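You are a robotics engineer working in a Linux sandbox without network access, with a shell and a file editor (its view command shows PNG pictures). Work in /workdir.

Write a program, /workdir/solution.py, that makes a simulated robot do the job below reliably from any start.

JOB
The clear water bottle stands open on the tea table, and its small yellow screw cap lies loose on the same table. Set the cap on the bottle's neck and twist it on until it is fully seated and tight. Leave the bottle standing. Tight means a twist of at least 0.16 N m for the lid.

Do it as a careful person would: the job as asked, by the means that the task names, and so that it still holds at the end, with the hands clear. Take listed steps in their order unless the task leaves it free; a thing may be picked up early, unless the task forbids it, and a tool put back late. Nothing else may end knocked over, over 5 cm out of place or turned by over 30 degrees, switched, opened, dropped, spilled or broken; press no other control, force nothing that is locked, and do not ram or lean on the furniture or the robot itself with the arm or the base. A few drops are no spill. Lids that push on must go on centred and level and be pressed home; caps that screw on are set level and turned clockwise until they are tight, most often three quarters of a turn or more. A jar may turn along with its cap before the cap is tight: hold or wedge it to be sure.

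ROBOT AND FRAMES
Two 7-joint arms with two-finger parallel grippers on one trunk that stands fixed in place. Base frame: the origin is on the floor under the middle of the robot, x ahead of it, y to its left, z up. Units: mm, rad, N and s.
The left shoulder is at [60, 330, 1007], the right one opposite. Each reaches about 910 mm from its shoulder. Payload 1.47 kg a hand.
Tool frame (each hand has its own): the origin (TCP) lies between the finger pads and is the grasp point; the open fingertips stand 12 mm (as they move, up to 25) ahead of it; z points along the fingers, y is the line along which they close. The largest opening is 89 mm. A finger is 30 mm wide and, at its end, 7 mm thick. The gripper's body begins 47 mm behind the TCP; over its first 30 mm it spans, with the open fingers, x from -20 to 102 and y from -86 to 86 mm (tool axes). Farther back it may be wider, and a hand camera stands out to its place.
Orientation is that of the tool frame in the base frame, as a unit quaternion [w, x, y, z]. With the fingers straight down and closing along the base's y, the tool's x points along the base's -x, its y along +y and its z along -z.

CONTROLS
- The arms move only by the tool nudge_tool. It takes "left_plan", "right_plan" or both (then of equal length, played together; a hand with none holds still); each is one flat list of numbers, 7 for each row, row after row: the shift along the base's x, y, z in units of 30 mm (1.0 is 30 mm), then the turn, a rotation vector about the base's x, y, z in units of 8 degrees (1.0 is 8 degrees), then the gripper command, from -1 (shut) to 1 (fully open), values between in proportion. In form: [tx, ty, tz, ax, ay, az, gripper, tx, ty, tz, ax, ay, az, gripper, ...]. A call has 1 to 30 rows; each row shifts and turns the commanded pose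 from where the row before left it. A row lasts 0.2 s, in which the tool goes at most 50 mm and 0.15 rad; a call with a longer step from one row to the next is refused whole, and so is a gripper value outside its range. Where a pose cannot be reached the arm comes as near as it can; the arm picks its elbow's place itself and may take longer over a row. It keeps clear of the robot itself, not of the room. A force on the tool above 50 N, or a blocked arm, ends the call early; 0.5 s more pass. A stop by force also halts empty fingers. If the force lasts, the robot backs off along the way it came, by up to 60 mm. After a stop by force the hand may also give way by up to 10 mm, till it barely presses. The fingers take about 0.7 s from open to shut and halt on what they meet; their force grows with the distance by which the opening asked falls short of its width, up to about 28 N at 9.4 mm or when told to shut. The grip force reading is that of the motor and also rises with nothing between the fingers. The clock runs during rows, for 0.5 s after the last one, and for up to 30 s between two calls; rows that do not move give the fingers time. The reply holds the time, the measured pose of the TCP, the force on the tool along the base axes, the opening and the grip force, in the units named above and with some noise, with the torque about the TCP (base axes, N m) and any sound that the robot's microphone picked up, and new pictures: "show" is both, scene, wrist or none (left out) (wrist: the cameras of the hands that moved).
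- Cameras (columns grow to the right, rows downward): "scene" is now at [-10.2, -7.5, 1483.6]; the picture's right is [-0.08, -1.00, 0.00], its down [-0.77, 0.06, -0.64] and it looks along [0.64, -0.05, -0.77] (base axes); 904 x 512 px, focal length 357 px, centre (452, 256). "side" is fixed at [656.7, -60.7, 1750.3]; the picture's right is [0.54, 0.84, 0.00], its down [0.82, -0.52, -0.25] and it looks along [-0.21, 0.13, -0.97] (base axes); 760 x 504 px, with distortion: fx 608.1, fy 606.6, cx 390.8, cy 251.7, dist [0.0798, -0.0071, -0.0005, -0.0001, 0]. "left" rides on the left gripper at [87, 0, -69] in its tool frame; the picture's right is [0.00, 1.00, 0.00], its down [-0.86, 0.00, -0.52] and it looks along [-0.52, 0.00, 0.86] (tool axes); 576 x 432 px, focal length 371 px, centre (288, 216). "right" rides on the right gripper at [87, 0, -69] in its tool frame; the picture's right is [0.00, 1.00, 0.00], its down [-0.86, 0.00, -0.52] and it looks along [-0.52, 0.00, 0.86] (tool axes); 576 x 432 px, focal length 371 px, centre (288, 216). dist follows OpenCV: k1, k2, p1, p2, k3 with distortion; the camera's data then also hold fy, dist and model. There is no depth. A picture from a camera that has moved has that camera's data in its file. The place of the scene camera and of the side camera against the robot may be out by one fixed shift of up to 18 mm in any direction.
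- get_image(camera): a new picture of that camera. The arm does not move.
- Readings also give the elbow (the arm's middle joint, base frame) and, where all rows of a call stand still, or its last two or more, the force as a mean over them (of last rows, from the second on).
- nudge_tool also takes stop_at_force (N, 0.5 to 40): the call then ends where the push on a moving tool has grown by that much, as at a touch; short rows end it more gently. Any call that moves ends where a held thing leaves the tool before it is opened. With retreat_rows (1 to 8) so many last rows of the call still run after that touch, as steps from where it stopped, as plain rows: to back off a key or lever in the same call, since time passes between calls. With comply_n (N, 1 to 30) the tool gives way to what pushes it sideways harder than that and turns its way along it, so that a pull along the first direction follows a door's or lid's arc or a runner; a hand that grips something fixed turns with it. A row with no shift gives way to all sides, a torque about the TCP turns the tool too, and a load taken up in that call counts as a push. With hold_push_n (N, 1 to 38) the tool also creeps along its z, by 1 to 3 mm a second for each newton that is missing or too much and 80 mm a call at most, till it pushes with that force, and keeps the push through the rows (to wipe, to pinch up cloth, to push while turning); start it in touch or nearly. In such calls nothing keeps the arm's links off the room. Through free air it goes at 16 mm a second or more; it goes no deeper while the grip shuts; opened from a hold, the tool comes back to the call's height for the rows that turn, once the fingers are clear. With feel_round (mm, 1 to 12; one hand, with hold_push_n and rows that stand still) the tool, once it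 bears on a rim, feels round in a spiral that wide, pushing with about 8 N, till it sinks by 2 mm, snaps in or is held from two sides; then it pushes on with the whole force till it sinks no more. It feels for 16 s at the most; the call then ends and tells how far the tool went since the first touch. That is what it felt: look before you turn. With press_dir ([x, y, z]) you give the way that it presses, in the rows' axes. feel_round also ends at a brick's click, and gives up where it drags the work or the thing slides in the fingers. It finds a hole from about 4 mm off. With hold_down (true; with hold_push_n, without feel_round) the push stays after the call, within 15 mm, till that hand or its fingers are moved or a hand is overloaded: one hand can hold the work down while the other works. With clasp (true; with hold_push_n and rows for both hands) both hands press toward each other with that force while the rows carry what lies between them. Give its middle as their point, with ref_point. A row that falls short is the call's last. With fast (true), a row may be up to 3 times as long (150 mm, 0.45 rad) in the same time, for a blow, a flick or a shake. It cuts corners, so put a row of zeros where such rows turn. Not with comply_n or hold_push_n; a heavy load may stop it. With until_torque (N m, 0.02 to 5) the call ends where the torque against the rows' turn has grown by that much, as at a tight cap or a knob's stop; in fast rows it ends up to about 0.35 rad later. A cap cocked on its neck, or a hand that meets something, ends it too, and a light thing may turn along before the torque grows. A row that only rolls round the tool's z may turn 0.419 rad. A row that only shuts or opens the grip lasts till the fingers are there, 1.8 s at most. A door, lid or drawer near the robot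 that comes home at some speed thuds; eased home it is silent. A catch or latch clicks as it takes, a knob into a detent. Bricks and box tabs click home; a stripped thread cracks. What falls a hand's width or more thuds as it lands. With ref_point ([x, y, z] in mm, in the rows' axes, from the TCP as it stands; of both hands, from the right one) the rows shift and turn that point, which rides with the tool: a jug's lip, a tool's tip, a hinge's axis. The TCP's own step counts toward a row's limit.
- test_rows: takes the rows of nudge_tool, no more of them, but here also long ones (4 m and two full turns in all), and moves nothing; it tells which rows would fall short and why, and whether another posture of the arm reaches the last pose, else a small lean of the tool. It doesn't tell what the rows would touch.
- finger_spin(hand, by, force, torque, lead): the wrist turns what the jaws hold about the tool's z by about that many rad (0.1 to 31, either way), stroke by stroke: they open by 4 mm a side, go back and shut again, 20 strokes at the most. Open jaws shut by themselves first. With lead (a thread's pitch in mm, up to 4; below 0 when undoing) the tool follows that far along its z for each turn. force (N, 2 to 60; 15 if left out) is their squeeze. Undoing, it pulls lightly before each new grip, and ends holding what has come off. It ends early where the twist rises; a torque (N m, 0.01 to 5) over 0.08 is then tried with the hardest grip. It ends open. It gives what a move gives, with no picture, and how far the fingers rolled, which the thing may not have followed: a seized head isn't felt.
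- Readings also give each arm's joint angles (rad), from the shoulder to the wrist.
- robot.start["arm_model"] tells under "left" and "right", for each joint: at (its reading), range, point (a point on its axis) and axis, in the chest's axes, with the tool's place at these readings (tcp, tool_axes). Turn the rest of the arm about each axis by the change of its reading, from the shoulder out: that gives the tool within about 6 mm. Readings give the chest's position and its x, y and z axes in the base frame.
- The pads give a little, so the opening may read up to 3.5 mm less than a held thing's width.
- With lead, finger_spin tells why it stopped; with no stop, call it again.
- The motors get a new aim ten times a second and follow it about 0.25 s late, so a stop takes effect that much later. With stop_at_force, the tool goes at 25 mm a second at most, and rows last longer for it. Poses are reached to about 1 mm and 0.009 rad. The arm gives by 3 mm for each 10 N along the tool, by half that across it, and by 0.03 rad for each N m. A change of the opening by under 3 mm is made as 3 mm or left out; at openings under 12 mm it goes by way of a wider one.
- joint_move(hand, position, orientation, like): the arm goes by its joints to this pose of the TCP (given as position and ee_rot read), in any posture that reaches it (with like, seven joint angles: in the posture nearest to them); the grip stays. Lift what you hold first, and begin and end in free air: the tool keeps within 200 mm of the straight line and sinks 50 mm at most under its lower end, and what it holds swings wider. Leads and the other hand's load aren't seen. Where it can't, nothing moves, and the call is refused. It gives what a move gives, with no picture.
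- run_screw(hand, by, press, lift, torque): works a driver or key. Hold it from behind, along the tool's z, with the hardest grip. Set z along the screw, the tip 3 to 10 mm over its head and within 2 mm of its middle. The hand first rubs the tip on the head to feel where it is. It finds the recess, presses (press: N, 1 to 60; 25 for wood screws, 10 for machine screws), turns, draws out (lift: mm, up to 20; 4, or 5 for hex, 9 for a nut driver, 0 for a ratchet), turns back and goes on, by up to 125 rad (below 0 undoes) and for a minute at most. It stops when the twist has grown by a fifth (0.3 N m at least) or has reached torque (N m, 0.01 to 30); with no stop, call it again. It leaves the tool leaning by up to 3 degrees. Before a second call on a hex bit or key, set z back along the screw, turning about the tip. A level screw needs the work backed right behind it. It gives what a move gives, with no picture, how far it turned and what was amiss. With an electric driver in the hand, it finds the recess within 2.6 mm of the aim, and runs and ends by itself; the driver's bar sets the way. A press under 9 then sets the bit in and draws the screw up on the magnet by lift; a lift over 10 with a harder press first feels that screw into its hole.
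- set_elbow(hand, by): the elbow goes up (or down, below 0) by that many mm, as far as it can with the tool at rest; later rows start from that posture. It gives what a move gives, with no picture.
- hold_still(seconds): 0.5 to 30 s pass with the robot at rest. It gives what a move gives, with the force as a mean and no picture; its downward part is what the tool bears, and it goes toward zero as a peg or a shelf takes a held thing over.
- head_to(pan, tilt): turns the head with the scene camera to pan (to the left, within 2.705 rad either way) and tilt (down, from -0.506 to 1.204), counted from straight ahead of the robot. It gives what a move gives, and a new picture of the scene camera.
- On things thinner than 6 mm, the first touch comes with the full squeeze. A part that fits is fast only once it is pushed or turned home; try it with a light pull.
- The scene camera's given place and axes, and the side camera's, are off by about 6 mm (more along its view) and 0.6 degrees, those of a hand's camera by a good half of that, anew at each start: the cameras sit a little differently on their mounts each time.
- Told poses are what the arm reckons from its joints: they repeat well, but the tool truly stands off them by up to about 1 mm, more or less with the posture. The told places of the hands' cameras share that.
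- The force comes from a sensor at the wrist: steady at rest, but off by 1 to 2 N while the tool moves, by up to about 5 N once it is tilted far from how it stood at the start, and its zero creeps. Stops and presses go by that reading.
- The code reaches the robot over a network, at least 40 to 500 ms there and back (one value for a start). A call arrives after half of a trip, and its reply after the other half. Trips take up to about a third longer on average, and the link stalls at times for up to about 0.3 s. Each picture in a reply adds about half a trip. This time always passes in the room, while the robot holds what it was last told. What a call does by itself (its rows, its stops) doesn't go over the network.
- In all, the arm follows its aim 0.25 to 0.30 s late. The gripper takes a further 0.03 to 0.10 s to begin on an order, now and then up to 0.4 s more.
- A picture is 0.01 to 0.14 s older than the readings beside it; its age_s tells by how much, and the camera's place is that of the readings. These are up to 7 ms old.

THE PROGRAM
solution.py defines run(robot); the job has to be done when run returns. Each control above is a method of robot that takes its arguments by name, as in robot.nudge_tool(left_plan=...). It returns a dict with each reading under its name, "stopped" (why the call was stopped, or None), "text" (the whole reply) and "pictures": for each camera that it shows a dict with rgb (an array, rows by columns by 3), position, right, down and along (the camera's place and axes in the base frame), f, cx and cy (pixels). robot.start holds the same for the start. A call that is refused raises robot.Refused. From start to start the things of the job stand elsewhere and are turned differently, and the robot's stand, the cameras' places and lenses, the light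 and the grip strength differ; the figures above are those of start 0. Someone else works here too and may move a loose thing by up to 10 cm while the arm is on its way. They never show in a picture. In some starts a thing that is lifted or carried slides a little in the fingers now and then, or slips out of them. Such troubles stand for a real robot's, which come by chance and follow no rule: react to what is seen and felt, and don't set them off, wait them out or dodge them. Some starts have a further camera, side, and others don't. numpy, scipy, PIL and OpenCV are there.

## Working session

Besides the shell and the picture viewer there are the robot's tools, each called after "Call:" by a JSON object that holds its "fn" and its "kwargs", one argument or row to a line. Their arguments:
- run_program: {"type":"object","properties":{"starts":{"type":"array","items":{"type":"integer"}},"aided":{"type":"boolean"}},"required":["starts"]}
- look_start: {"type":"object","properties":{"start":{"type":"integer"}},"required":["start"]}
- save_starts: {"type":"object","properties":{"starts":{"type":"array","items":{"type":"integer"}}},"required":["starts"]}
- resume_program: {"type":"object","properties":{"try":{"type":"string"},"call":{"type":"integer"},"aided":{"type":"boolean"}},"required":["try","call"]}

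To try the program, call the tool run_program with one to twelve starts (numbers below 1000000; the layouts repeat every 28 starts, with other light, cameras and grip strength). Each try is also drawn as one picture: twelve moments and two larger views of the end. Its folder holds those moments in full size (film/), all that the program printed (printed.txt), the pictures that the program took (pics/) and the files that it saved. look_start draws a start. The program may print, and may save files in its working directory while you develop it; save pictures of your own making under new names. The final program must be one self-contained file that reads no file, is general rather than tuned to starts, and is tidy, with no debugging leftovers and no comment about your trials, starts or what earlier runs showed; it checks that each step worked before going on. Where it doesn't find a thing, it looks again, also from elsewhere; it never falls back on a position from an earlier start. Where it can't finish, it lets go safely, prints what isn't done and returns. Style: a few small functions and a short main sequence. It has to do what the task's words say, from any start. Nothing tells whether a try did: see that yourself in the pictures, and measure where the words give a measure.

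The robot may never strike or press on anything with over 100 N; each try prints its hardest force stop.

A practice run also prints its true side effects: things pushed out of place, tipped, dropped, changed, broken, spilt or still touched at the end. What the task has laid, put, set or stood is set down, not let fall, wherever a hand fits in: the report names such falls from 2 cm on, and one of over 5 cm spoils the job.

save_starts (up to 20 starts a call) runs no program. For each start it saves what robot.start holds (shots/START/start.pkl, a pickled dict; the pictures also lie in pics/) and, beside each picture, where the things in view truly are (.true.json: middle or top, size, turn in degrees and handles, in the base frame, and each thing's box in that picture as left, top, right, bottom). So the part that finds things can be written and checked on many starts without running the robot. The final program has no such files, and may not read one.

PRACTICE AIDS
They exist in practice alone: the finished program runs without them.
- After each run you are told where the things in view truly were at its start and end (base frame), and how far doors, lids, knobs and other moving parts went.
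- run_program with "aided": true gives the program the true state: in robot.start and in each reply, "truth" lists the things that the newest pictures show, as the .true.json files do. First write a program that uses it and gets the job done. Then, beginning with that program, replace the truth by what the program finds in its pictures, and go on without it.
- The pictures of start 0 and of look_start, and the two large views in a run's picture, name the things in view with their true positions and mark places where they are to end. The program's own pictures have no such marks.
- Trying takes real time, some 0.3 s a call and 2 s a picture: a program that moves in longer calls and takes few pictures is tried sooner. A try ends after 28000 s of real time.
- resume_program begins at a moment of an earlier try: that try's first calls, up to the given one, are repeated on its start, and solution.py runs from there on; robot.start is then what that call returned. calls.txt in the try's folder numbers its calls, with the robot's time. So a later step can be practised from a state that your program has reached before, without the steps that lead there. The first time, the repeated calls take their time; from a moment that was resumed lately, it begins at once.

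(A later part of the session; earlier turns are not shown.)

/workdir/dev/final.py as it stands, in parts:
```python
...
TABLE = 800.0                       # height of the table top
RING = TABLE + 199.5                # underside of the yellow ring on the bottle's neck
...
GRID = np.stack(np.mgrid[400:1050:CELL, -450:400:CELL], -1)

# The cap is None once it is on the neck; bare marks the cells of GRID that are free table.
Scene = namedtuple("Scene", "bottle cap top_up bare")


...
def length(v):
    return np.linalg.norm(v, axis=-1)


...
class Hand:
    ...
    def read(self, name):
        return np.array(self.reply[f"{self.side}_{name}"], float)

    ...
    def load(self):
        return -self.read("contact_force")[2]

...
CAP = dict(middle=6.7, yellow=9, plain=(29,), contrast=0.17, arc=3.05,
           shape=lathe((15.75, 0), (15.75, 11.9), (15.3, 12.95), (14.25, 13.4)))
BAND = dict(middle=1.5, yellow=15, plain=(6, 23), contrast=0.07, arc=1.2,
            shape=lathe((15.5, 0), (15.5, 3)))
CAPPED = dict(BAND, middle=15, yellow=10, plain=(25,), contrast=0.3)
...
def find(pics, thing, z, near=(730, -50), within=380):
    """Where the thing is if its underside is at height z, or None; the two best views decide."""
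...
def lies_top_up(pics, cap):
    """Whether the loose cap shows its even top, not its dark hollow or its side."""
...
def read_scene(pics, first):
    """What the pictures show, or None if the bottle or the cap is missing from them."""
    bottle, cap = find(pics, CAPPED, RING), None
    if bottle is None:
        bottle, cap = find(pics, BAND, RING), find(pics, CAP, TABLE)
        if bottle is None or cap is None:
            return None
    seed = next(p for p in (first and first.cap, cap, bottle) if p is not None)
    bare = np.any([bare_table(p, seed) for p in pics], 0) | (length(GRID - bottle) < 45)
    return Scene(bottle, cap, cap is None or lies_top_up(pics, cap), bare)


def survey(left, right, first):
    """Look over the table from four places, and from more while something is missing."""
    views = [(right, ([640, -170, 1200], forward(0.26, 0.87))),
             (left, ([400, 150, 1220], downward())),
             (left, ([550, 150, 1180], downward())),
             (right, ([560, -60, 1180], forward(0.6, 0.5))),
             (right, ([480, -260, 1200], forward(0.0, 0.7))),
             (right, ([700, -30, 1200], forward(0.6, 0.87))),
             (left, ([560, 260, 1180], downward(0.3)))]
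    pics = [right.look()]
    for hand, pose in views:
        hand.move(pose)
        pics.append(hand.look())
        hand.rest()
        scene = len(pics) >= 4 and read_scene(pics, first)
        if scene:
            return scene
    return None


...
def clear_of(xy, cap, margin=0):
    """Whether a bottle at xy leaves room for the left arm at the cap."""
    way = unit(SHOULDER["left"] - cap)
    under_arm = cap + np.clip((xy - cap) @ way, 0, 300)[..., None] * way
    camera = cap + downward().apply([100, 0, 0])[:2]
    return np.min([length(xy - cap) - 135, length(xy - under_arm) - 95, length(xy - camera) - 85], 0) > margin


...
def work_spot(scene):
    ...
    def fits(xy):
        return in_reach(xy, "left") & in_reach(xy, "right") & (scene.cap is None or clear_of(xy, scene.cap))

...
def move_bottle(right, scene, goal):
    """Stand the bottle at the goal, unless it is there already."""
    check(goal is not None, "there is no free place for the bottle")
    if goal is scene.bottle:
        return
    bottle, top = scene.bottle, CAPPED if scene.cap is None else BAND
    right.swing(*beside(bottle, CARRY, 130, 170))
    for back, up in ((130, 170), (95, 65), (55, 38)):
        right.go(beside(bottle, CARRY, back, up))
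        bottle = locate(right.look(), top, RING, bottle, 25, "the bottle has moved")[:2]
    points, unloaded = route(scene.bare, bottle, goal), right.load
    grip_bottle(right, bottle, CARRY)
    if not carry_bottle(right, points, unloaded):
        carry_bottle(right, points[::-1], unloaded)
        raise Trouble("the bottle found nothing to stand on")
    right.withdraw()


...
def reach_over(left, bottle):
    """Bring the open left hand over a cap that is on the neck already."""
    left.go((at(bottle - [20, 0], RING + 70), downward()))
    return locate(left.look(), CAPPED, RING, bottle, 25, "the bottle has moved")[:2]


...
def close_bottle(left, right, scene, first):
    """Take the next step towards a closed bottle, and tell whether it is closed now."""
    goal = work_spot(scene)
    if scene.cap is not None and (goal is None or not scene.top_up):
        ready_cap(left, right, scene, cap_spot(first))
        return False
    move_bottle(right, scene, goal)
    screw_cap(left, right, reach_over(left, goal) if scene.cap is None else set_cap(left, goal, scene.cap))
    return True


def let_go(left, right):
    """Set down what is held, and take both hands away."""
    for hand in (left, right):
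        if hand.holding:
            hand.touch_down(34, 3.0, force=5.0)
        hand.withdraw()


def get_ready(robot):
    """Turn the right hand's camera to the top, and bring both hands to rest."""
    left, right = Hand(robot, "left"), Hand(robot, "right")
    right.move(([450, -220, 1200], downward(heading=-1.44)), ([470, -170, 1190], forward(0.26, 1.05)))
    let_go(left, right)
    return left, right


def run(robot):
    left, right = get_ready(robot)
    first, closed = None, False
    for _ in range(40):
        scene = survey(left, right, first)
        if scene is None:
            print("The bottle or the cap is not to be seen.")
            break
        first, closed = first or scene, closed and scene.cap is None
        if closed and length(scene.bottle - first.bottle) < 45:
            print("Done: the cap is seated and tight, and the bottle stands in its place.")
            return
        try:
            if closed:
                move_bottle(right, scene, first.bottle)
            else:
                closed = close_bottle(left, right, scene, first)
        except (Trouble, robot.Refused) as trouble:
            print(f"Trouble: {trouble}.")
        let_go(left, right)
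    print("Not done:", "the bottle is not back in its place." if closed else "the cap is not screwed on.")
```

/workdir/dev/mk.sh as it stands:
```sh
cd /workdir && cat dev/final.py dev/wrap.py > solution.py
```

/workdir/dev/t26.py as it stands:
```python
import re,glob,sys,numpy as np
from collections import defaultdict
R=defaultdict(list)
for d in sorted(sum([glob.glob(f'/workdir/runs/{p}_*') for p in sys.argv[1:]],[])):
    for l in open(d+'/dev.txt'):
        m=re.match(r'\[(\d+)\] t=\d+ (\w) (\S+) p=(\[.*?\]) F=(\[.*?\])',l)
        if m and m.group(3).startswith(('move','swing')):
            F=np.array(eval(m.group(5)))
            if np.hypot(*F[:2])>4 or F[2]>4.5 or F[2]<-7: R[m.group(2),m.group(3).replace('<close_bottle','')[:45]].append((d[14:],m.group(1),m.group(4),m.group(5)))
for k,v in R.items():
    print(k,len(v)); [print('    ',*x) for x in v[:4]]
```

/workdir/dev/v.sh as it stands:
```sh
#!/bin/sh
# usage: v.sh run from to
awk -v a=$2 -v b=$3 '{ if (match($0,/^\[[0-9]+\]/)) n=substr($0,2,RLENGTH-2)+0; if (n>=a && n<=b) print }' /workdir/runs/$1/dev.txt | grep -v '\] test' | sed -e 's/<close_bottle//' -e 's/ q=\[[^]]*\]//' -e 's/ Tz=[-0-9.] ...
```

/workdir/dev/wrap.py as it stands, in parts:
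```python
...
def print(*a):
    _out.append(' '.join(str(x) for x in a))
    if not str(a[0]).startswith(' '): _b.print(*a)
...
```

```bash
cd /workdir; python3 dev/t26.py 027; python3 - <<'E'
import json,numpy as np
c=json.load(open('start0/pics/000_scene.json')); print({k:c[k] for k in c if k!='rgb'})
P,R,D,A=[np.array(c[k]) for k in ('position','right','down','along')]
for u,v in [(293,263),(255,445),(280,330)]:
    d=A+R*(u-c['cx'])/c['f']+D*(v-c['cy'])/c['f']; print((P-d*P[2]/d[2]).round())
E
grep -n " l " runs/027_start117/dev.txt | head -30 | cut -c1-200; ls shots | head -50 | tr '\n' ' '
```

```text
('r', 'move<rest<withdraw<let_go<get_ready') 1
     027_start117 4 [469.6, -170.4, 1179.2] [5.5, 1.0, 0.2]
('r', 'swing<rest<withdraw<let_go<get_ready') 1
     027_start117 5 [470.0, -169.4, 1180.0] [5.4, 1.0, -0.3]
('r', 'move<rest<survey') 3
     027_start117 9 [470.2, -169.5, 1179.0] [5.7, 1.2, 0.2]
     027_start117 117 [469.5, -169.9, 1180.1] [5.6, 1.6, 0.2]
     027_start117 177 [470.7, -169.7, 1180.1] [5.3, 1.4, 0.3]
('r', 'swing<rest<survey') 3
     027_start117 10 [470.8, -170.5, 1180.4] [5.3, 1.1, 0.2]
     027_start117 118 [469.9, -169.7, 1180.3] [5.6, 1.6, 0.3]
     027_start117 178 [469.6, -169.7, 1180.2] [5.3, 1.4, 0.1]
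('r', 'swing<move_bottle') 1
     027_start117 19 [689.4, -152.7, 1102.3] [4.8, 1.2, 0.4]
('r', 'move<go<move_bottle') 3
     027_start117 20 [689.9, -151.5, 1101.5] [5.1, 1.3, 0.4]
     027_start117 22 [720.2, -144.8, 996.7] [5.1, 1.2, 0.2]
     027_start117 24 [758.2, -135.5, 971.5] [4.9, 1.1, 0.8]
('r', 'move<go<grip_bottle<move_bottle') 2
     027_start117 26 [810.3, -121.4, 931.1] [4.9, 0.9, 0.5]
     027_start117 134 [530.9, 251.4, 931.8] [2.9, 2.9, -0.2]
('r', 'move<go<carry_bottle<move_bottle') 55
     027_start117 29 [810.3, -120.9, 949.8] [5.0, 1.1, -3.9]
     027_start117 30 [800.4, -120.1, 950.7] [5.4, 1.2, -3.5]
     027_start117 31 [780.3, -110.2, 949.0] [5.0, 1.2, -3.8]
     027_start117 32 [759.9, -100.7, 950.3] [4.8, 1.4, -3.8]
('r', 'move<rest<withdraw<move_bottle') 2
     027_start117 67 [468.7, -170.7, 1179.7] [5.5, 0.9, 0.9]
     027_start117 168 [469.9, -170.0, 1178.8] [5.6, 1.3, 0.3]
('r', 'swing<rest<withdraw<move_bottle') 2
     027_start117 68 [469.9, -170.2, 1179.6] [6.1, 1.0, 0.7]
     027_start117 169 [469.8, -170.2, 1180.1] [5.5, 1.3, 0.3]
('r', 'move<go<screw_cap') 1
     027_start117 92 [457.8, 161.0, 886.9] [3.7, 3.0, -0.2]
('r', 'move<go<grip_bottle<screw_cap') 1
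     027_start117 93 [533.9, 255.0, 871.7] [3.4, 2.9, 0.0]
('r', 'move<withdraw<let_go') 1
     027_start117 111 [464.5, 169.7, 1089.1] [3.6, 2.7, 0.0]
('r', 'move<rest<withdraw<let_go') 2
     027_start117 112 [470.0, -170.2, 1179.9] [5.5, 1.3, 0.0]
     027_start117 172 [469.8, -170.1, 1180.4] [5.5, 1.3, 0.4]
('r', 'swing<rest<withdraw<let_go') 2
     027_start117 113 [469.9, -169.4, 1180.1] [5.5, 1.5, 0.5]
     027_start117 173 [469.8, -170.1, 1180.4] [5.2, 1.5, 0.3]
('r', 'move<withdraw<move_bottle') 1
     027_start117 167 [719.4, -144.5, 1090.3] [4.8, 1.5, 0.1]
{'position': [-10.2, -7.5, 1483.6], 'right': [-0.0809, -0.9967, 0.0], 'down': [-0.7656, 0.0621, -0.6403], 'along': [0.6382, -0.0518, -0.7681], 'f': 357.2, 'cx': 452.0, 'cy': 256.0, 'age_s': 0.048}
[1243.  740.   -0.]
[362. 704.   0.]
[844. 719.   0.]
2:[2] t=8 l move<rest<withdraw<let_go<get_ready p=[341.3, 329.0, 1260.2] F=[-0.2, 0.2, 0.1] Tz=0.0 w=88.7 q=[0.6, -0.5, -0.4, 1.6, -0.2, 2.0, -2.7]  
3:[3] t=10 l swing<rest<withdraw<let_go<get_ready p=[340.0, 329.8, 1260.4] F=[-0.3, 0.0, 0.1] Tz=0.01 w=88.7 q=[0.6, -0.5, -0.4, 1.6, -0.2, 2.0, -2.7]  
11:[11] t=24 l move<survey p=[399.8, 149.6, 1219.6] F=[-0.6, 0.1, 0.2] Tz=0.0 w=88.7 q=[0.7, -0.2, -0.2, 1.5, -0.0, 1.8, -2.4]  
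13:[13] t=26 l move<rest<survey p=[339.6, 330.3, 1259.8] F=[0.0, -0.6, -0.2] Tz=0.01 w=88.7 q=[0.6, -0.5, -0.3, 1.6, -0.2, 2.0, -2.7]  
14:[14] t=27 l swing<rest<survey p=[339.8, 329.8, 1260.0] F=[-0.3, -0.1, 0.0] Tz=0.0 w=88.7 q=[0.6, -0.5, -0.3, 1.6, -0.2, 2.0, -2.7]  
15:[15] t=29 l move<survey p=[550.3, 150.1, 1180.6] F=[-0.3, 0.2, 0.3] Tz=0.0 w=88.7 q=[0.6, 0.3, -0.4, 1.1, 0.1, 1.8, -2.6]  
17:[17] t=33 l move<rest<survey p=[341.1, 329.3, 1259.3] F=[-0.1, -0.1, -0.1] Tz=0.0 w=88.7 q=[0.6, -0.5, -0.3, 1.6, -0.2, 2.0, -2.7]  
18:[18] t=34 l swing<rest<survey p=[341.0, 329.4, 1260.3] F=[-0.1, -0.1, -0.1] Tz=0.01 w=88.7 q=[0.6, -0.5, -0.4, 1.6, -0.2, 2.0, -2.7]  
75:[70] t=114 l grip<grip_cap<set_cap<close_bottle p=[340.3, 330.6, 1260.1] F=[-0.2, -0.5, -0.1] Tz=0.01 w=54.8 q=[0.6, -0.5, -0.4, 1.6, -0.2, 2.0, -2.7]  
76:[71] t=118 l move<go<grip_cap<set_cap<close_bottle p=[570.8, 101.1, 880.4] F=[0.3, -0.1, 0.4] Tz=0.01 w=54.8 q=[0.7, 0.4, -0.3, 1.8, 0.1, 1.0, -2.6]  
79:[73] t=120 l move<go<grip_cap<set_cap<close_bottle p=[572.5, 101.4, 861.4] F=[-0.2, -0.2, 0.0] Tz=0.01 w=54.8 q=[0.7, 0.4, -0.3, 1.8, 0.1, 0.9, -2.6]  
80:[74] t=125 l touch_down<grip_cap<set_cap<close_bottle p=[573.0, 101.0, 822.1] F=[-0.5, 0.0, 0.3] Tz=0.01 w=54.8 q=[0.6, 0.5, -0.3, 1.8, 0.2, 0.8, -2.6] stopped in row 18 (left hand): the force on t
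81:[75] t=126 l move<go<rise<grip_cap<set_cap<close_bottle p=[572.6, 101.2, 825.1] F=[-0.1, -0.2, -0.1] Tz=0.0 w=54.8 q=[0.6, 0.5, -0.3, 1.8, 0.2, 0.8, -2.6]  
82:[76] t=127 l grip<grip_cap<set_cap<close_bottle p=[572.7, 101.3, 825.1] F=[-0.2, -0.4, 0.0] Tz=0.0 w=31.6 q=[0.6, 0.5, -0.3, 1.8, 0.2, 0.8, -2.6]  
83:[77] t=130 l move<go<set_cap<close_bottle p=[548.6, 182.8, 1066.6] F=[-0.1, -0.2, -0.4] Tz=0.01 w=31.6 q=[0.6, 0.1, -0.3, 1.6, 0.0, 1.4, -2.6]  
86:[79] t=132 l move<go<seek_neck<set_cap<close_bottle p=[535.4, 255.1, 1074.8] F=[-0.2, -0.3, -0.1] Tz=0.01 w=31.6 q=[0.5, 0.0, -0.3, 1.7, 0.0, 1.4, -2.7]  
90:[81] t=135 l move<go<seek_neck<set_cap<close_bottle p=[536.3, 253.6, 1042.5] F=[-0.1, -0.3, 0.0] Tz=0.01 w=31.6 q=[0.5, 0.0, -0.3, 1.8, 0.0, 1.3, -2.7]  
91:[82] t=137 l touch_down<seek_neck<set_cap<close_bottle p=[536.3, 253.8, 1038.1] F=[-0.2, -0.1, 0.6] Tz=0.02 w=31.6 q=[0.5, 0.0, -0.3, 1.8, 0.0, 1.3, -2.7] stopped in row 7 (left hand): the force on
92:[83] t=138 l move<go<seek_neck<set_cap<close_bottle p=[534.5, 254.5, 1042.1] F=[-0.3, 0.2, -0.3] Tz=0.0 w=31.6 q=[0.5, 0.0, -0.3, 1.8, 0.0, 1.3, -2.7]  
93:[84] t=140 l touch_down<seek_neck<set_cap<close_bottle p=[534.9, 254.1, 1038.3] F=[-0.3, -0.2, 0.4] Tz=0.0 w=31.6 q=[0.5, 0.0, -0.3, 1.8, 0.0, 1.3, -2.7] stopped in row 7 (left hand): the force on 
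94:[85] t=141 l move<go<seek_neck<set_cap<close_bottle p=[536.7, 255.0, 1041.5] F=[-0.3, -0.2, 0.0] Tz=0.01 w=31.6 q=[0.5, 0.0, -0.3, 1.8, 0.0, 1.3, -2.7]  
95:[86] t=144 l touch_down<seek_neck<set_cap<close_bottle p=[536.8, 255.0, 1031.5] F=[-0.4, 0.6, 0.1] Tz=0.01 w=31.6 q=[0.5, 0.0, -0.3, 1.8, 0.0, 1.3, -2.7] stopped in row 10 (left hand): the force on
96:[87] t=146 l grip<seek_neck<set_cap<close_bottle p=[536.8, 254.9, 1031.5] F=[-0.2, 0.0, 0.0] Tz=0.02 w=54.5 q=[0.5, 0.0, -0.3, 1.8, 0.0, 1.3, -2.7]  
97:[88] t=147 l move<go<inspect<screw_cap<close_bottle p=[535.1, 255.4, 1032.7] F=[-0.3, -0.2, -0.1] Tz=0.01 w=54.8 q=[0.5, 0.0, -0.3, 1.8, 0.0, 1.3, -2.7]  
101:[90] t=153 l move<go<inspect<screw_cap<close_bottle p=[534.8, 255.5, 1032.4] F=[-0.1, -0.2, -0.2] Tz=0.01 w=54.8 q=[0.4, 0.0, -0.3, 1.8, 0.0, 1.3, 0.3]  
109:[96] t=163 l move<go<inspect<screw_cap<close_bottle p=[533.9, 254.2, 1032.2] F=[0.0, -0.1, 0.1] Tz=0.01 w=54.5 q=[0.4, 0.0, -0.3, 1.8, 0.0, 1.3, 0.3]  
113:[98] t=165 l move<go<screw_cap<close_bottle p=[533.7, 254.9, 1031.6] F=[-0.2, -0.1, 0.0] Tz=0.01 w=54.5 q=[0.4, -0.0, -0.3, 1.9, 0.0, 1.3, 0.3]  
114:[99] t=193 l spin<screw_cap<close_bottle p=[533.5, 255.4, 1029.2] F=[-0.4, -0.2, -0.1] Tz=0.0 w=47.6 q=[0.3, -0.0, -0.2, 1.9, 0.0, 1.3, -0.3] the twist at the wrist rose to the torque asked for fi
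116:[100] t=194 l grip<spin<screw_cap<close_bottle p=[533.5, 255.4, 1029.2] F=[-0.4, -0.2, -0.1] Tz=0.0 w=54.5 q=[0.3, -0.0, -0.2, 1.9, 0.0, 1.3, -0.3]  
117:[101] t=196 l move<go<inspect<screw_cap<close_bottle p=[533.2, 255.5, 1031.9] F=[-0.4, -0.3, 0.2] Tz=0.01 w=54.5 q=[0.3, 0.0, -0.1, 1.9, 0.0, 1.3, 0.3]  
0 1 10 11 12 13 14 15 16 17 18 19 2 20 21 22 23 24 25 26 27 3 4 5 6 7 8 9 
```

View /workdir/runs/027_start117/film.png

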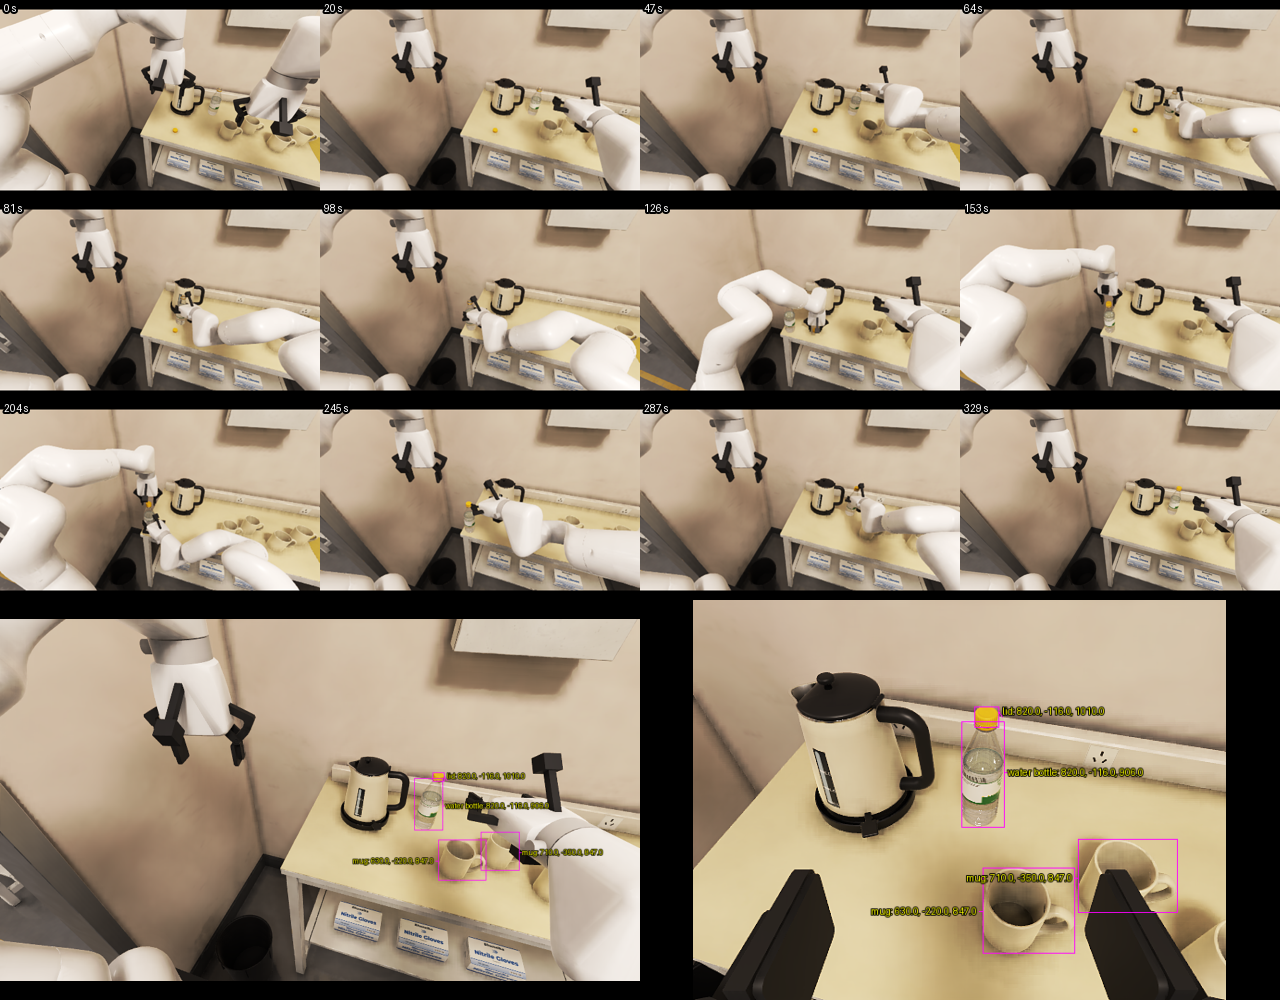

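Call:
{"fn": "run_program", "kwargs": {
  "starts": [124,125,126,127,128,129,130,131,132,133,134,135]
}}

```text
start 124: the program ran to its end; ended at 341 s after 195 calls; force stops 0; side effects: none; picture: runs/028_start124/film.png
truly, at the start (base frame, mm): water bottle middle [887.0, -242.0, 906.0], turned 91.0 degrees
truly, at the end (base frame, mm): water bottle middle [888.0, -241.0, 906.0], turned 89.0 degrees
truly, parts that move: kettle lid turns from 0 (shut) to 82 (open) degrees: -0 at the start, -0 to -0 on the way, -0 at the end; kettle switch turns from 0 (shut) to 14 (open) degrees: 0 at the start, 0 to 0 on the way, 0 at the end
Done: the cap is seated and tight, and the bottle stands in its place.

start 125: the program ran to its end; ended at 307 s after 172 calls; force stops 0; side effects: none; picture: runs/028_start125/film.png
truly, at the start (base frame, mm): water bottle middle [759.0, -75.0, 906.0], turned 153.0 degrees
truly, at the end (base frame, mm): water bottle middle [763.0, -78.0, 906.0], turned 152.0 degrees; lid middle [763.0, -78.0, 1010.0], turned 74.0 degrees
truly, parts that move: kettle lid turns from 0 (shut) to 82 (open) degrees: -0 at the start, -0 to -0 on the way, -0 at the end; kettle switch turns from 0 (shut) to 14 (open) degrees: 0 at the start, 0 to 0 on the way, 0 at the end
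Done: the cap is seated and tight, and the bottle stands in its place.

start 126: the program ran to its end; ended at 274 s after 144 calls; force stops 0; side effects: none; picture: runs/028_start126/film.png
truly, at the start (base frame, mm): water bottle middle [682.0, 123.0, 906.0], turned 122.0 degrees
truly, at the end (base frame, mm): water bottle middle [680.0, 125.0, 906.0], turned 120.0 degrees; lid middle [680.0, 125.0, 1010.0], turned 89.0 degrees
truly, parts that move: kettle lid turns from 0 (shut) to 82 (open) degrees: -0 at the start, -0 to -0 on the way, -0 at the end; kettle switch turns from 0 (shut) to 14 (open) degrees: 0 at the start, 0 to 0 on the way, 0 at the end
Done: the cap is seated and tight, and the bottle stands in its place.

start 127: the program ran to its end; ended at 325 s after 184 calls; force stops 0; side effects: none; picture: runs/028_start127/film.png
truly, at the start (base frame, mm): water bottle middle [676.0, -166.0, 906.0], turned -49.0 degrees
truly, at the end (base frame, mm): water bottle middle [680.0, -164.0, 906.0], turned -49.0 degrees; lid middle [680.0, -164.0, 1010.0], turned 67.0 degrees
truly, parts that move: kettle lid turns from 0 (shut) to 82 (open) degrees: -0 at the start, -0 to -0 on the way, -0 at the end; kettle switch turns from 0 (shut) to 14 (open) degrees: 0 at the start, 0 to 0 on the way, 0 at the end
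Done: the cap is seated and tight, and the bottle stands in its place.

start 128: the program ran to its end; ended at 277 s after 169 calls; force stops 0; side effects: none; picture: runs/028_start128/film.png
truly, at the start (base frame, mm): water bottle middle [850.0, -34.0, 906.0], turned 74.0 degrees
truly, at the end (base frame, mm): water bottle middle [850.0, -35.0, 906.0], turned 74.0 degrees; lid middle [850.0, -35.0, 1010.0], turned 74.0 degrees
truly, parts that move: kettle lid turns from 0 (shut) to 82 (open) degrees: -0 at the start, -0 to -0 on the way, -0 at the end; kettle switch turns from 0 (shut) to 14 (open) degrees: 0 at the start, 0 to 0 on the way, 0 at the end
Done: the cap is seated and tight, and the bottle stands in its place.

start 129: the program ran to its end; ended at 416 s after 258 calls; force stops 0; side effects: none; picture: runs/028_start129/film.png
truly, at the start (base frame, mm): water bottle middle [740.0, -96.0, 906.0], turned 96.0 degrees
truly, at the end (base frame, mm): water bottle middle [740.0, -92.0, 906.0], turned 95.0 degrees; lid middle [740.0, -92.0, 1010.0], turned 76.0 degrees
truly, parts that move: kettle lid turns from 0 (shut) to 82 (open) degrees: -0 at the start, -0 to -0 on the way, -0 at the end; kettle switch turns from 0 (shut) to 14 (open) degrees: 0 at the start, 0 to 0 on the way, 0 at the end
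Trouble: the bottle slid in the fingers.
Trouble: the bottle slid in the fingers.
Trouble: the bottle slid in the fingers.
Done: the cap is seated and tight, and the bottle stands in its place.

start 130: the program ran to its end; ended at 291 s after 189 calls; force stops 0; side effects: none; picture: runs/028_start130/film.png
truly, at the start (base frame, mm): water bottle middle [629.0, -205.0, 906.0], turned -72.0 degrees
truly, at the end (base frame, mm): water bottle middle [630.0, -203.0, 906.0], turned -66.0 degrees; lid middle [630.0, -203.0, 1010.0], turned 69.0 degrees; mug middle [730.0, -220.0, 847.0], turned -90.0 degrees
truly, parts that move: kettle lid turns from 0 (shut) to 82 (open) degrees: -0 at the start, -0 to -0 on the way, -0 at the end; kettle switch turns from 0 (shut) to 14 (open) degrees: 0 at the start, 0 to 0 on the way, 0 at the end
Done: the cap is seated and tight, and the bottle stands in its place.

start 131: the program ran to its end; ended at 306 s after 176 calls; force stops 0; side effects: none; picture: runs/028_start131/film.png
truly, at the start (base frame, mm): water bottle middle [744.0, -45.0, 906.0], turned 64.0 degrees
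truly, at the end (base frame, mm): water bottle middle [744.0, -48.0, 906.0], turned 66.0 degrees; lid middle [744.0, -48.0, 1010.0], turned 79.0 degrees
truly, parts that move: kettle switch turns from 0 (shut) to 14 (open) degrees: 0 at the start, 0 to 0 on the way, 0 at the end; kettle lid turns from 0 (shut) to 82 (open) degrees: -0 at the start, -0 to -0 on the way, -0 at the end
Done: the cap is seated and tight, and the bottle stands in its place.

start 132: the program ran to its end; ended at 372 s after 202 calls; force stops 0; side effects: none; picture: runs/028_start132/film.png
truly, at the start (base frame, mm): water bottle middle [716.0, 132.0, 906.0], turned 179.0 degrees
truly, at the end (base frame, mm): water bottle middle [722.0, 137.0, 906.0], turned 178.0 degrees; lid middle [722.0, 137.0, 1010.0], turned 128.0 degrees
truly, parts that move: kettle lid turns from 0 (shut) to 82 (open) degrees: -0 at the start, -0 to -0 on the way, -0 at the end; kettle switch turns from 0 (shut) to 14 (open) degrees: 0 at the start, 0 to 0 on the way, 0 at the end
Trouble: stopped in row 8 (left hand): the held thing left the tool; the commanded pose is now the measured one.
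Trouble: the bottle slid in the fingers.
Done: the cap is seated and tight, and the bottle stands in its place.

start 133: the program ran to its end; ended at 363 s after 207 calls; force stops 0; side effects: none; picture: runs/028_start133/film.png
truly, at the start (base frame, mm): water bottle middle [738.0, -158.0, 906.0], turned -19.0 degrees
truly, at the end (base frame, mm): water bottle middle [740.0, -158.0, 906.0], turned -6.0 degrees; lid middle [740.0, -158.0, 1010.0], turned 72.0 degrees; mug middle [730.0, -270.0, 847.0], turned -90.0 degrees
truly, parts that move: kettle lid turns from 0 (shut) to 82 (open) degrees: -0 at the start, -0 to -0 on the way, -0 at the end; kettle switch turns from 0 (shut) to 14 (open) degrees: 0 at the start, 0 to 0 on the way, 0 at the end
Trouble: the bottle slid in the fingers.
Done: the cap is seated and tight, and the bottle stands in its place.

start 134: the program ran to its end; ended at 195 s after 106 calls; force stops 0; side effects: water bottle/cap on the floor; water bottle was pushed out of place; picture: runs/028_start134/film.png
truly, at the start (base frame, mm): water bottle middle [793.0, -137.0, 906.0], turned 148.0 degrees
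truly, at the end (base frame, mm): water bottle middle [685.0, 150.0, 907.0], turned 172.0 degrees
truly, parts that move: kettle lid turns from 0 (shut) to 82 (open) degrees: -0 at the start, -0 to -0 on the way, -0 at the end; kettle switch turns from 0 (shut) to 14 (open) degrees: 0 at the start, 0 to 0 on the way, 0 at the end
Trouble: stopped in row 10 (left hand): the held thing left the tool; the commanded pose is now the measured one.
The bottle or the cap is not to be seen.
Not done: the cap is not screwed on.

start 135: the program ran to its end; ended at 448 s after 235 calls; force stops 0; side effects: none; picture: runs/028_start135/film.png
truly, at the start (base frame, mm): water bottle middle [919.0, -250.0, 906.0], turned -8.0 degrees
truly, at the end (base frame, mm): water bottle middle [914.0, -245.0, 906.0], turned -10.0 degrees
truly, parts that move: kettle lid turns from 0 (shut) to 82 (open) degrees: -0 at the start, -0 to -0 on the way, -0 at the end; kettle switch turns from 0 (shut) to 14 (open) degrees: 0 at the start, 0 to 0 on the way, 0 at the end
Done: the cap is seated and tight, and the bottle stands in its place.
```

```bash
cd /workdir; echo 134; sh dev/v.sh 028_start134 55 106 200; echo; echo 132; grep -n "left the tool" runs/028_start132/dev.txt | cut -c1-200
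```

```text
134
[55] t=79 r move<withdraw<move_bottle p=[600.5, 83.6, 1090.6] F=[-0.3, -1.0, 1.7] w=88.8  
[56] t=81 r move<rest<withdraw<move_bottle p=[469.7, -170.0, 1180.0] F=[-0.6, -0.6, 2.5] w=88.8  
[57] t=84 r swing<rest<withdraw<move_bottle p=[470.3, -170.6, 1179.3] F=[-0.3, -1.2, 2.4] w=88.8  
[64] t=86 l grip<grip_cap<set_cap p=[339.8, 330.1, 1259.8] F=[0.5, 0.1, -0.3] w=54.7  
[65] t=91 l move<go<grip_cap<set_cap p=[716.9, 0.7, 881.1] F=[0.3, 0.6, 0.0] w=54.7  
[66] pic7 left look<grip_cap<set_cap []
   locate [718.0, 1.3, 800.0]
[67] t=93 l move<go<grip_cap<set_cap p=[718.1, 1.4, 860.9] F=[-0.1, 0.9, 0.1] w=54.7  
[68] t=97 l touch_down<grip_cap<set_cap p=[718.0, 1.2, 824.4] F=[0.3, -0.1, 1.0] w=54.7 stopped in row 17 (left hand): the force on the tool changed by as much as was asked; the commanded pose now lie
[69] t=98 l move<go<rise<grip_cap<set_cap p=[718.0, 1.4, 827.5] F=[-0.3, 0.3, 0.3] w=54.7  
[70] t=99 l grip<grip_cap<set_cap p=[718.0, 1.4, 827.4] F=[-0.4, 0.7, 0.3] w=31.7  
[71] t=102 l move<go<set_cap p=[700.5, 69.0, 1058.2] F=[0.3, 0.4, 0.1] w=0.0 stopped in row 10 (left hand): the held thing left the tool; the commanded pose is now the measured one heard: thud
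Trouble: stopped in row 10 (left hand): the held thing left the tool; the commanded pose is now the measured one.
[72] t=104 l grip<withdraw<let_go p=[700.5, 69.0, 1057.9] F=[-0.1, 0.3, -0.2] w=55.2  heard: thud, thud
[73] t=106 l move<withdraw<let_go p=[666.8, 60.7, 1162.1] F=[-0.1, 0.5, 0.0] w=55.2  
[74] t=109 l move<rest<withdraw<let_go p=[340.8, 329.6, 1259.2] F=[-0.1, 0.0, -0.3] w=88.8  
[75] t=111 l swing<rest<withdraw<let_go p=[340.7, 330.2, 1259.5] F=[0.0, 0.3, -0.6] w=88.8  
[76] t=112 r move<rest<withdraw<let_go p=[470.2, -168.7, 1180.6] F=[-0.6, -0.7, 2.6] w=88.8  
[77] t=113 r swing<rest<withdraw<let_go p=[470.0, -170.1, 1179.9] F=[-1.0, -0.4, 2.4] w=88.8  
[78] pic8 right look<survey []
[79] t=114 r move<survey p=[640.1, -169.6, 1200.0] F=[-0.2, -0.2, 1.4] w=88.8  
[80] pic9 right look<survey []
[81] t=116 r move<rest<survey p=[469.8, -171.1, 1180.5] F=[-0.6, -0.3, 2.4] w=88.8  
[82] t=118 r swing<rest<survey p=[470.0, -169.6, 1180.0] F=[-0.7, -0.6, 2.5] w=88.8  
[83] t=120 l move<survey p=[399.4, 150.6, 1221.4] F=[0.0, 0.5, -0.1] w=88.8  
[84] pic10 left look<survey []
[85] t=122 l move<rest<survey p=[339.8, 329.2, 1259.3] F=[-0.2, 0.1, -0.4] w=88.8  
[86] t=124 l swing<rest<survey p=[339.8, 330.2, 1260.2] F=[0.0, 0.4, -0.4] w=88.8  
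[87] t=127 l move<survey p=[549.5, 150.7, 1180.9] F=[0.2, 0.4, -0.3] w=88.8  
[88] pic11 left look<survey []
[89] t=130 l move<rest<survey p=[341.2, 329.0, 1259.4] F=[-0.1, 0.5, 0.0] w=88.8  
[90] t=131 l swing<rest<survey p=[339.8, 329.8, 1260.4] F=[-0.1, 0.6, -0.3] w=88.8  
   read_scene None
[91] t=140 r move<survey p=[560.1, -60.2, 1180.1] F=[-0.4, -1.2, 2.0] w=88.8  
[92] pic12 right look<survey []
[93] t=142 r move<rest<survey p=[470.2, -170.4, 1180.0] F=[-0.7, -0.6, 2.6] w=88.8  
[94] t=143 r swing<rest<survey p=[470.3, -170.0, 1180.2] F=[-0.5, -0.6, 2.5] w=88.8  
   read_scene None
[95] t=155 r move<survey p=[479.7, -260.8, 1199.3] F=[-0.2, -0.7, 1.2] w=88.8  
[96] pic13 right look<survey []
[97] t=156 r move<rest<survey p=[469.7, -168.8, 1180.8] F=[-0.5, -0.7, 2.6] w=88.8  
[98] t=157 r swing<rest<survey p=[470.2, -170.1, 1180.5] F=[-0.7, -0.5, 2.7] w=88.8  
   read_scene None
[99] t=172 r move<survey p=[699.7, -29.9, 1197.9] F=[0.8, -0.8, 0.4] w=88.8  
[100] pic14 right look<survey []
[101] t=174 r move<rest<survey p=[470.4, -171.2, 1181.4] F=[-0.5, -0.2, 2.8] w=88.8  
[102] t=175 r swing<rest<survey p=[470.2, -170.4, 1180.6] F=[-0.6, -0.6, 2.8] w=88.8  
   read_scene None
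[103] t=192 l move<survey p=[559.7, 260.0, 1180.5] F=[-0.3, 0.1, 0.4] w=88.8  
[104] pic15 left look<survey []
[105] t=195 l move<rest<survey p=[341.2, 329.4, 1259.0] F=[0.1, 0.4, -0.4] w=88.8  
[106] t=195 l swing<rest<survey p=[340.0, 330.2, 1260.4] F=[0.3, 0.2, -0.4] w=88.8  
   read_scene None
The bottle or the cap is not to be seen.
Not done: the cap is not screwed on.

132
57:[51] t=94 l move<go<set_cap<close_bottle p=[714.8, 79.3, 1009.1] F=[0.1, -0.2, -0.2] Tz=0.02 w=0.0 q=[0.5, 0.8, -0.2, 0.8, 0.0, 1.4, -2.5] stopped in row 8 (left hand): the held thing left the tool
58:Trouble: stopped in row 8 (left hand): the held thing left the tool; the commanded pose is now the measured one.
```

View /workdir/runs/028_start134/film.png

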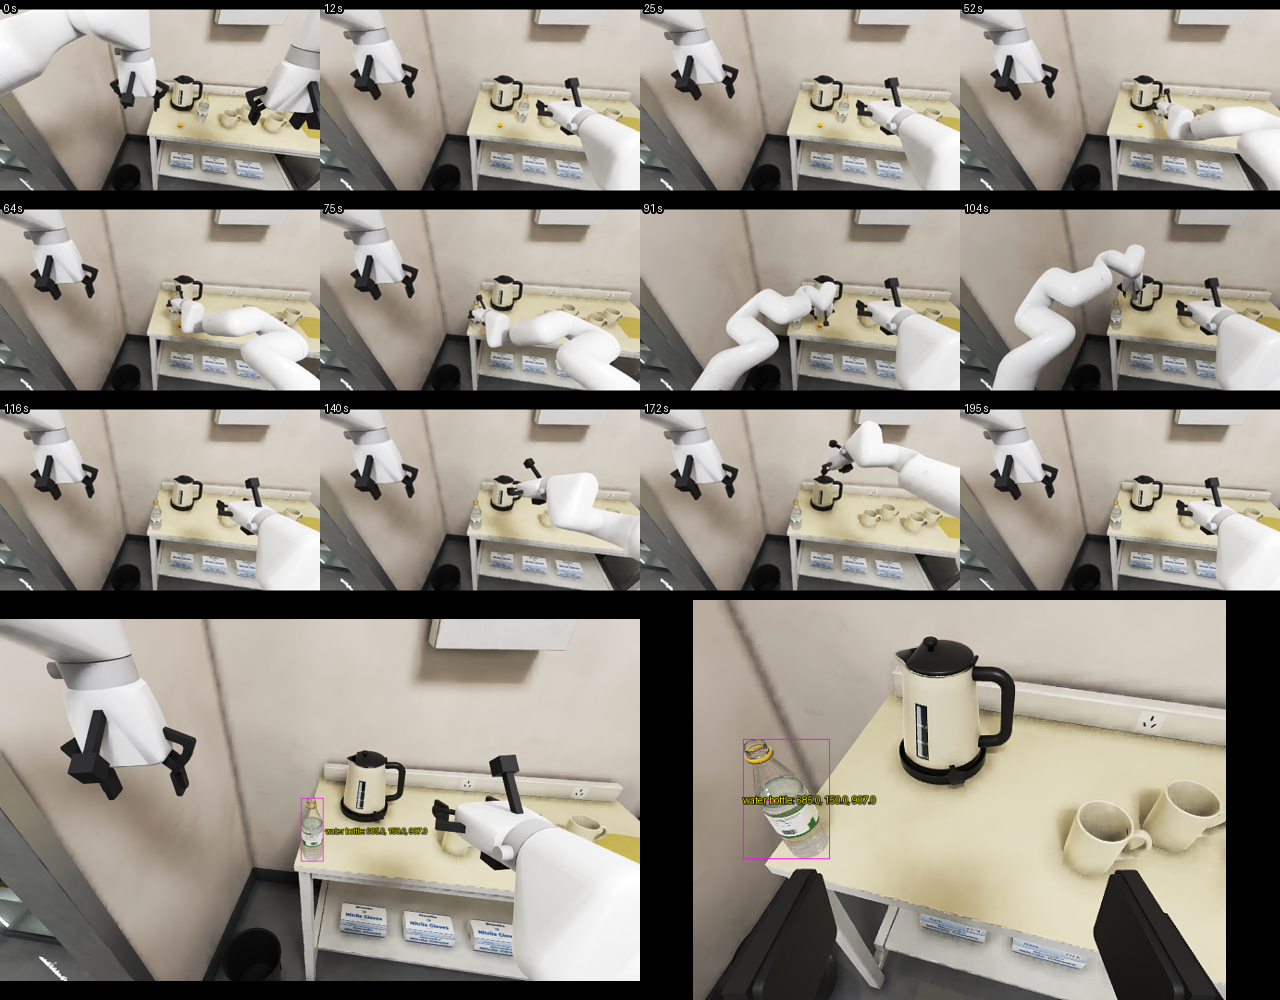

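```bash
cd /workdir; cp dev/final.py dev/final_v7.py; python3 - <<'E'
s=open('dev/final.py').read()
def rep(a,b):
    global s
    assert s.count(a)==1,(s.count(a),a)
    s=s.replace(a,b)
rep('''# The cap is None once it is on the neck; bare marks the cells of GRID that are free table.
Scene = namedtuple("Scene", "bottle cap top_up bare")
''','''# The cap is None unless it is seen on the table; bare marks the cells of GRID that are free table.
Scene = namedtuple("Scene", "bottle capped cap top_up bare")
''')
rep('''    """What the pictures show, or None if the bottle or the cap is missing from them."""
    bottle, cap = find(pics, CAPPED, RING), None
    if bottle is None:
        bottle, cap = find(pics, BAND, RING), find(pics, CAP, TABLE)
        if bottle is None or cap is None:
            return None
''','''    """What the pictures show, or None if the bottle is missing from them."""
    bottle, cap = find(pics, CAPPED, RING), None
    capped = bottle is not None
    if not capped:
        bottle, cap = find(pics, BAND, RING), find(pics, CAP, TABLE)
    if bottle is None:
        return None
''')
rep('''    return Scene(bottle, cap, cap is None or lies_top_up(pics, cap), bare)
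''','''    return Scene(bottle, capped, cap, cap is None or lies_top_up(pics, cap), bare)


def shows_cap(scene):
    return scene.capped or scene.cap is not None
''')
rep('''        scene = len(pics) >= 4 and read_scene(pics, first)
        if scene:
            return scene
    return None
''','''        scene = read_scene(pics, first) if len(pics) >= 4 else None
        if scene and shows_cap(scene):
            break
    return scene
''')
rep('''(scene.cap is None or clear_of(xy, scene.cap))''','''(scene.capped or clear_of(xy, scene.cap))''')
rep('''CAPPED if scene.cap is None else BAND''','''CAPPED if scene.capped else BAND''')
rep('''    if scene.cap is not None and (goal is None or not scene.top_up):''','''    if not scene.capped and (goal is None or not scene.top_up):''')
rep('''reach_over(left, goal) if scene.cap is None else''','''reach_over(left, goal) if scene.capped else''')
i=s.index('def run(robot):')
s=s[:i]+'''def run(robot):
    left, right = get_ready(robot)
    first, closed, in_place = None, False, True
    for _ in range(40):
        scene = survey(left, right, first)
        if scene is None:
            print("The bottle is not to be seen.")
            break
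        first, closed = first or scene, closed and scene.capped
        in_place = length(scene.bottle - first.bottle) < 45
        try:
            if not closed and shows_cap(scene):
                closed, in_place = close_bottle(left, right, scene, first), False
            elif not in_place:
                move_bottle(right, scene, first.bottle)
            else:
                break
        except (Trouble, robot.Refused) as trouble:
            print(f"Trouble: {trouble}.")
        let_go(left, right)
    report(closed, in_place)
'''
open('dev/final.py','w').write(s)
E
tail -50 dev/final.py
```

```text
# ---------------------------------------------------------------- the job

def close_bottle(left, right, scene, first):
    """Take the next step towards a closed bottle, and tell whether it is closed now."""
    goal = work_spot(scene)
    if not scene.capped and (goal is None or not scene.top_up):
        ready_cap(left, right, scene, cap_spot(first))
        return False
    move_bottle(right, scene, goal)
    screw_cap(left, right, reach_over(left, goal) if scene.capped else set_cap(left, goal, scene.cap))
    return True


def let_go(left, right):
    """Set down what is held, and take both hands away."""
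    for hand in (left, right):
        if hand.holding:
            hand.touch_down(34, 3.0, force=5.0)
        hand.withdraw()


def get_ready(robot):
    """Turn the right hand's camera to the top, and bring both hands to rest."""
    left, right = Hand(robot, "left"), Hand(robot, "right")
    right.move(([450, -220, 1200], downward(heading=-1.44)), ([470, -170, 1190], forward(0.26, 1.05)))
    let_go(left, right)
    return left, right


def run(robot):
    left, right = get_ready(robot)
    first, closed, in_place = None, False, True
    for _ in range(40):
        scene = survey(left, right, first)
        if scene is None:
            print("The bottle is not to be seen.")
            break
        first, closed = first or scene, closed and scene.capped
        in_place = length(scene.bottle - first.bottle) < 45
        try:
            if not closed and shows_cap(scene):
                closed, in_place = close_bottle(left, right, scene, first), False
            elif not in_place:
                move_bottle(right, scene, first.bottle)
            else:
                break
        except (Trouble, robot.Refused) as trouble:
            print(f"Trouble: {trouble}.")
        let_go(left, right)
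    report(closed, in_place)
```

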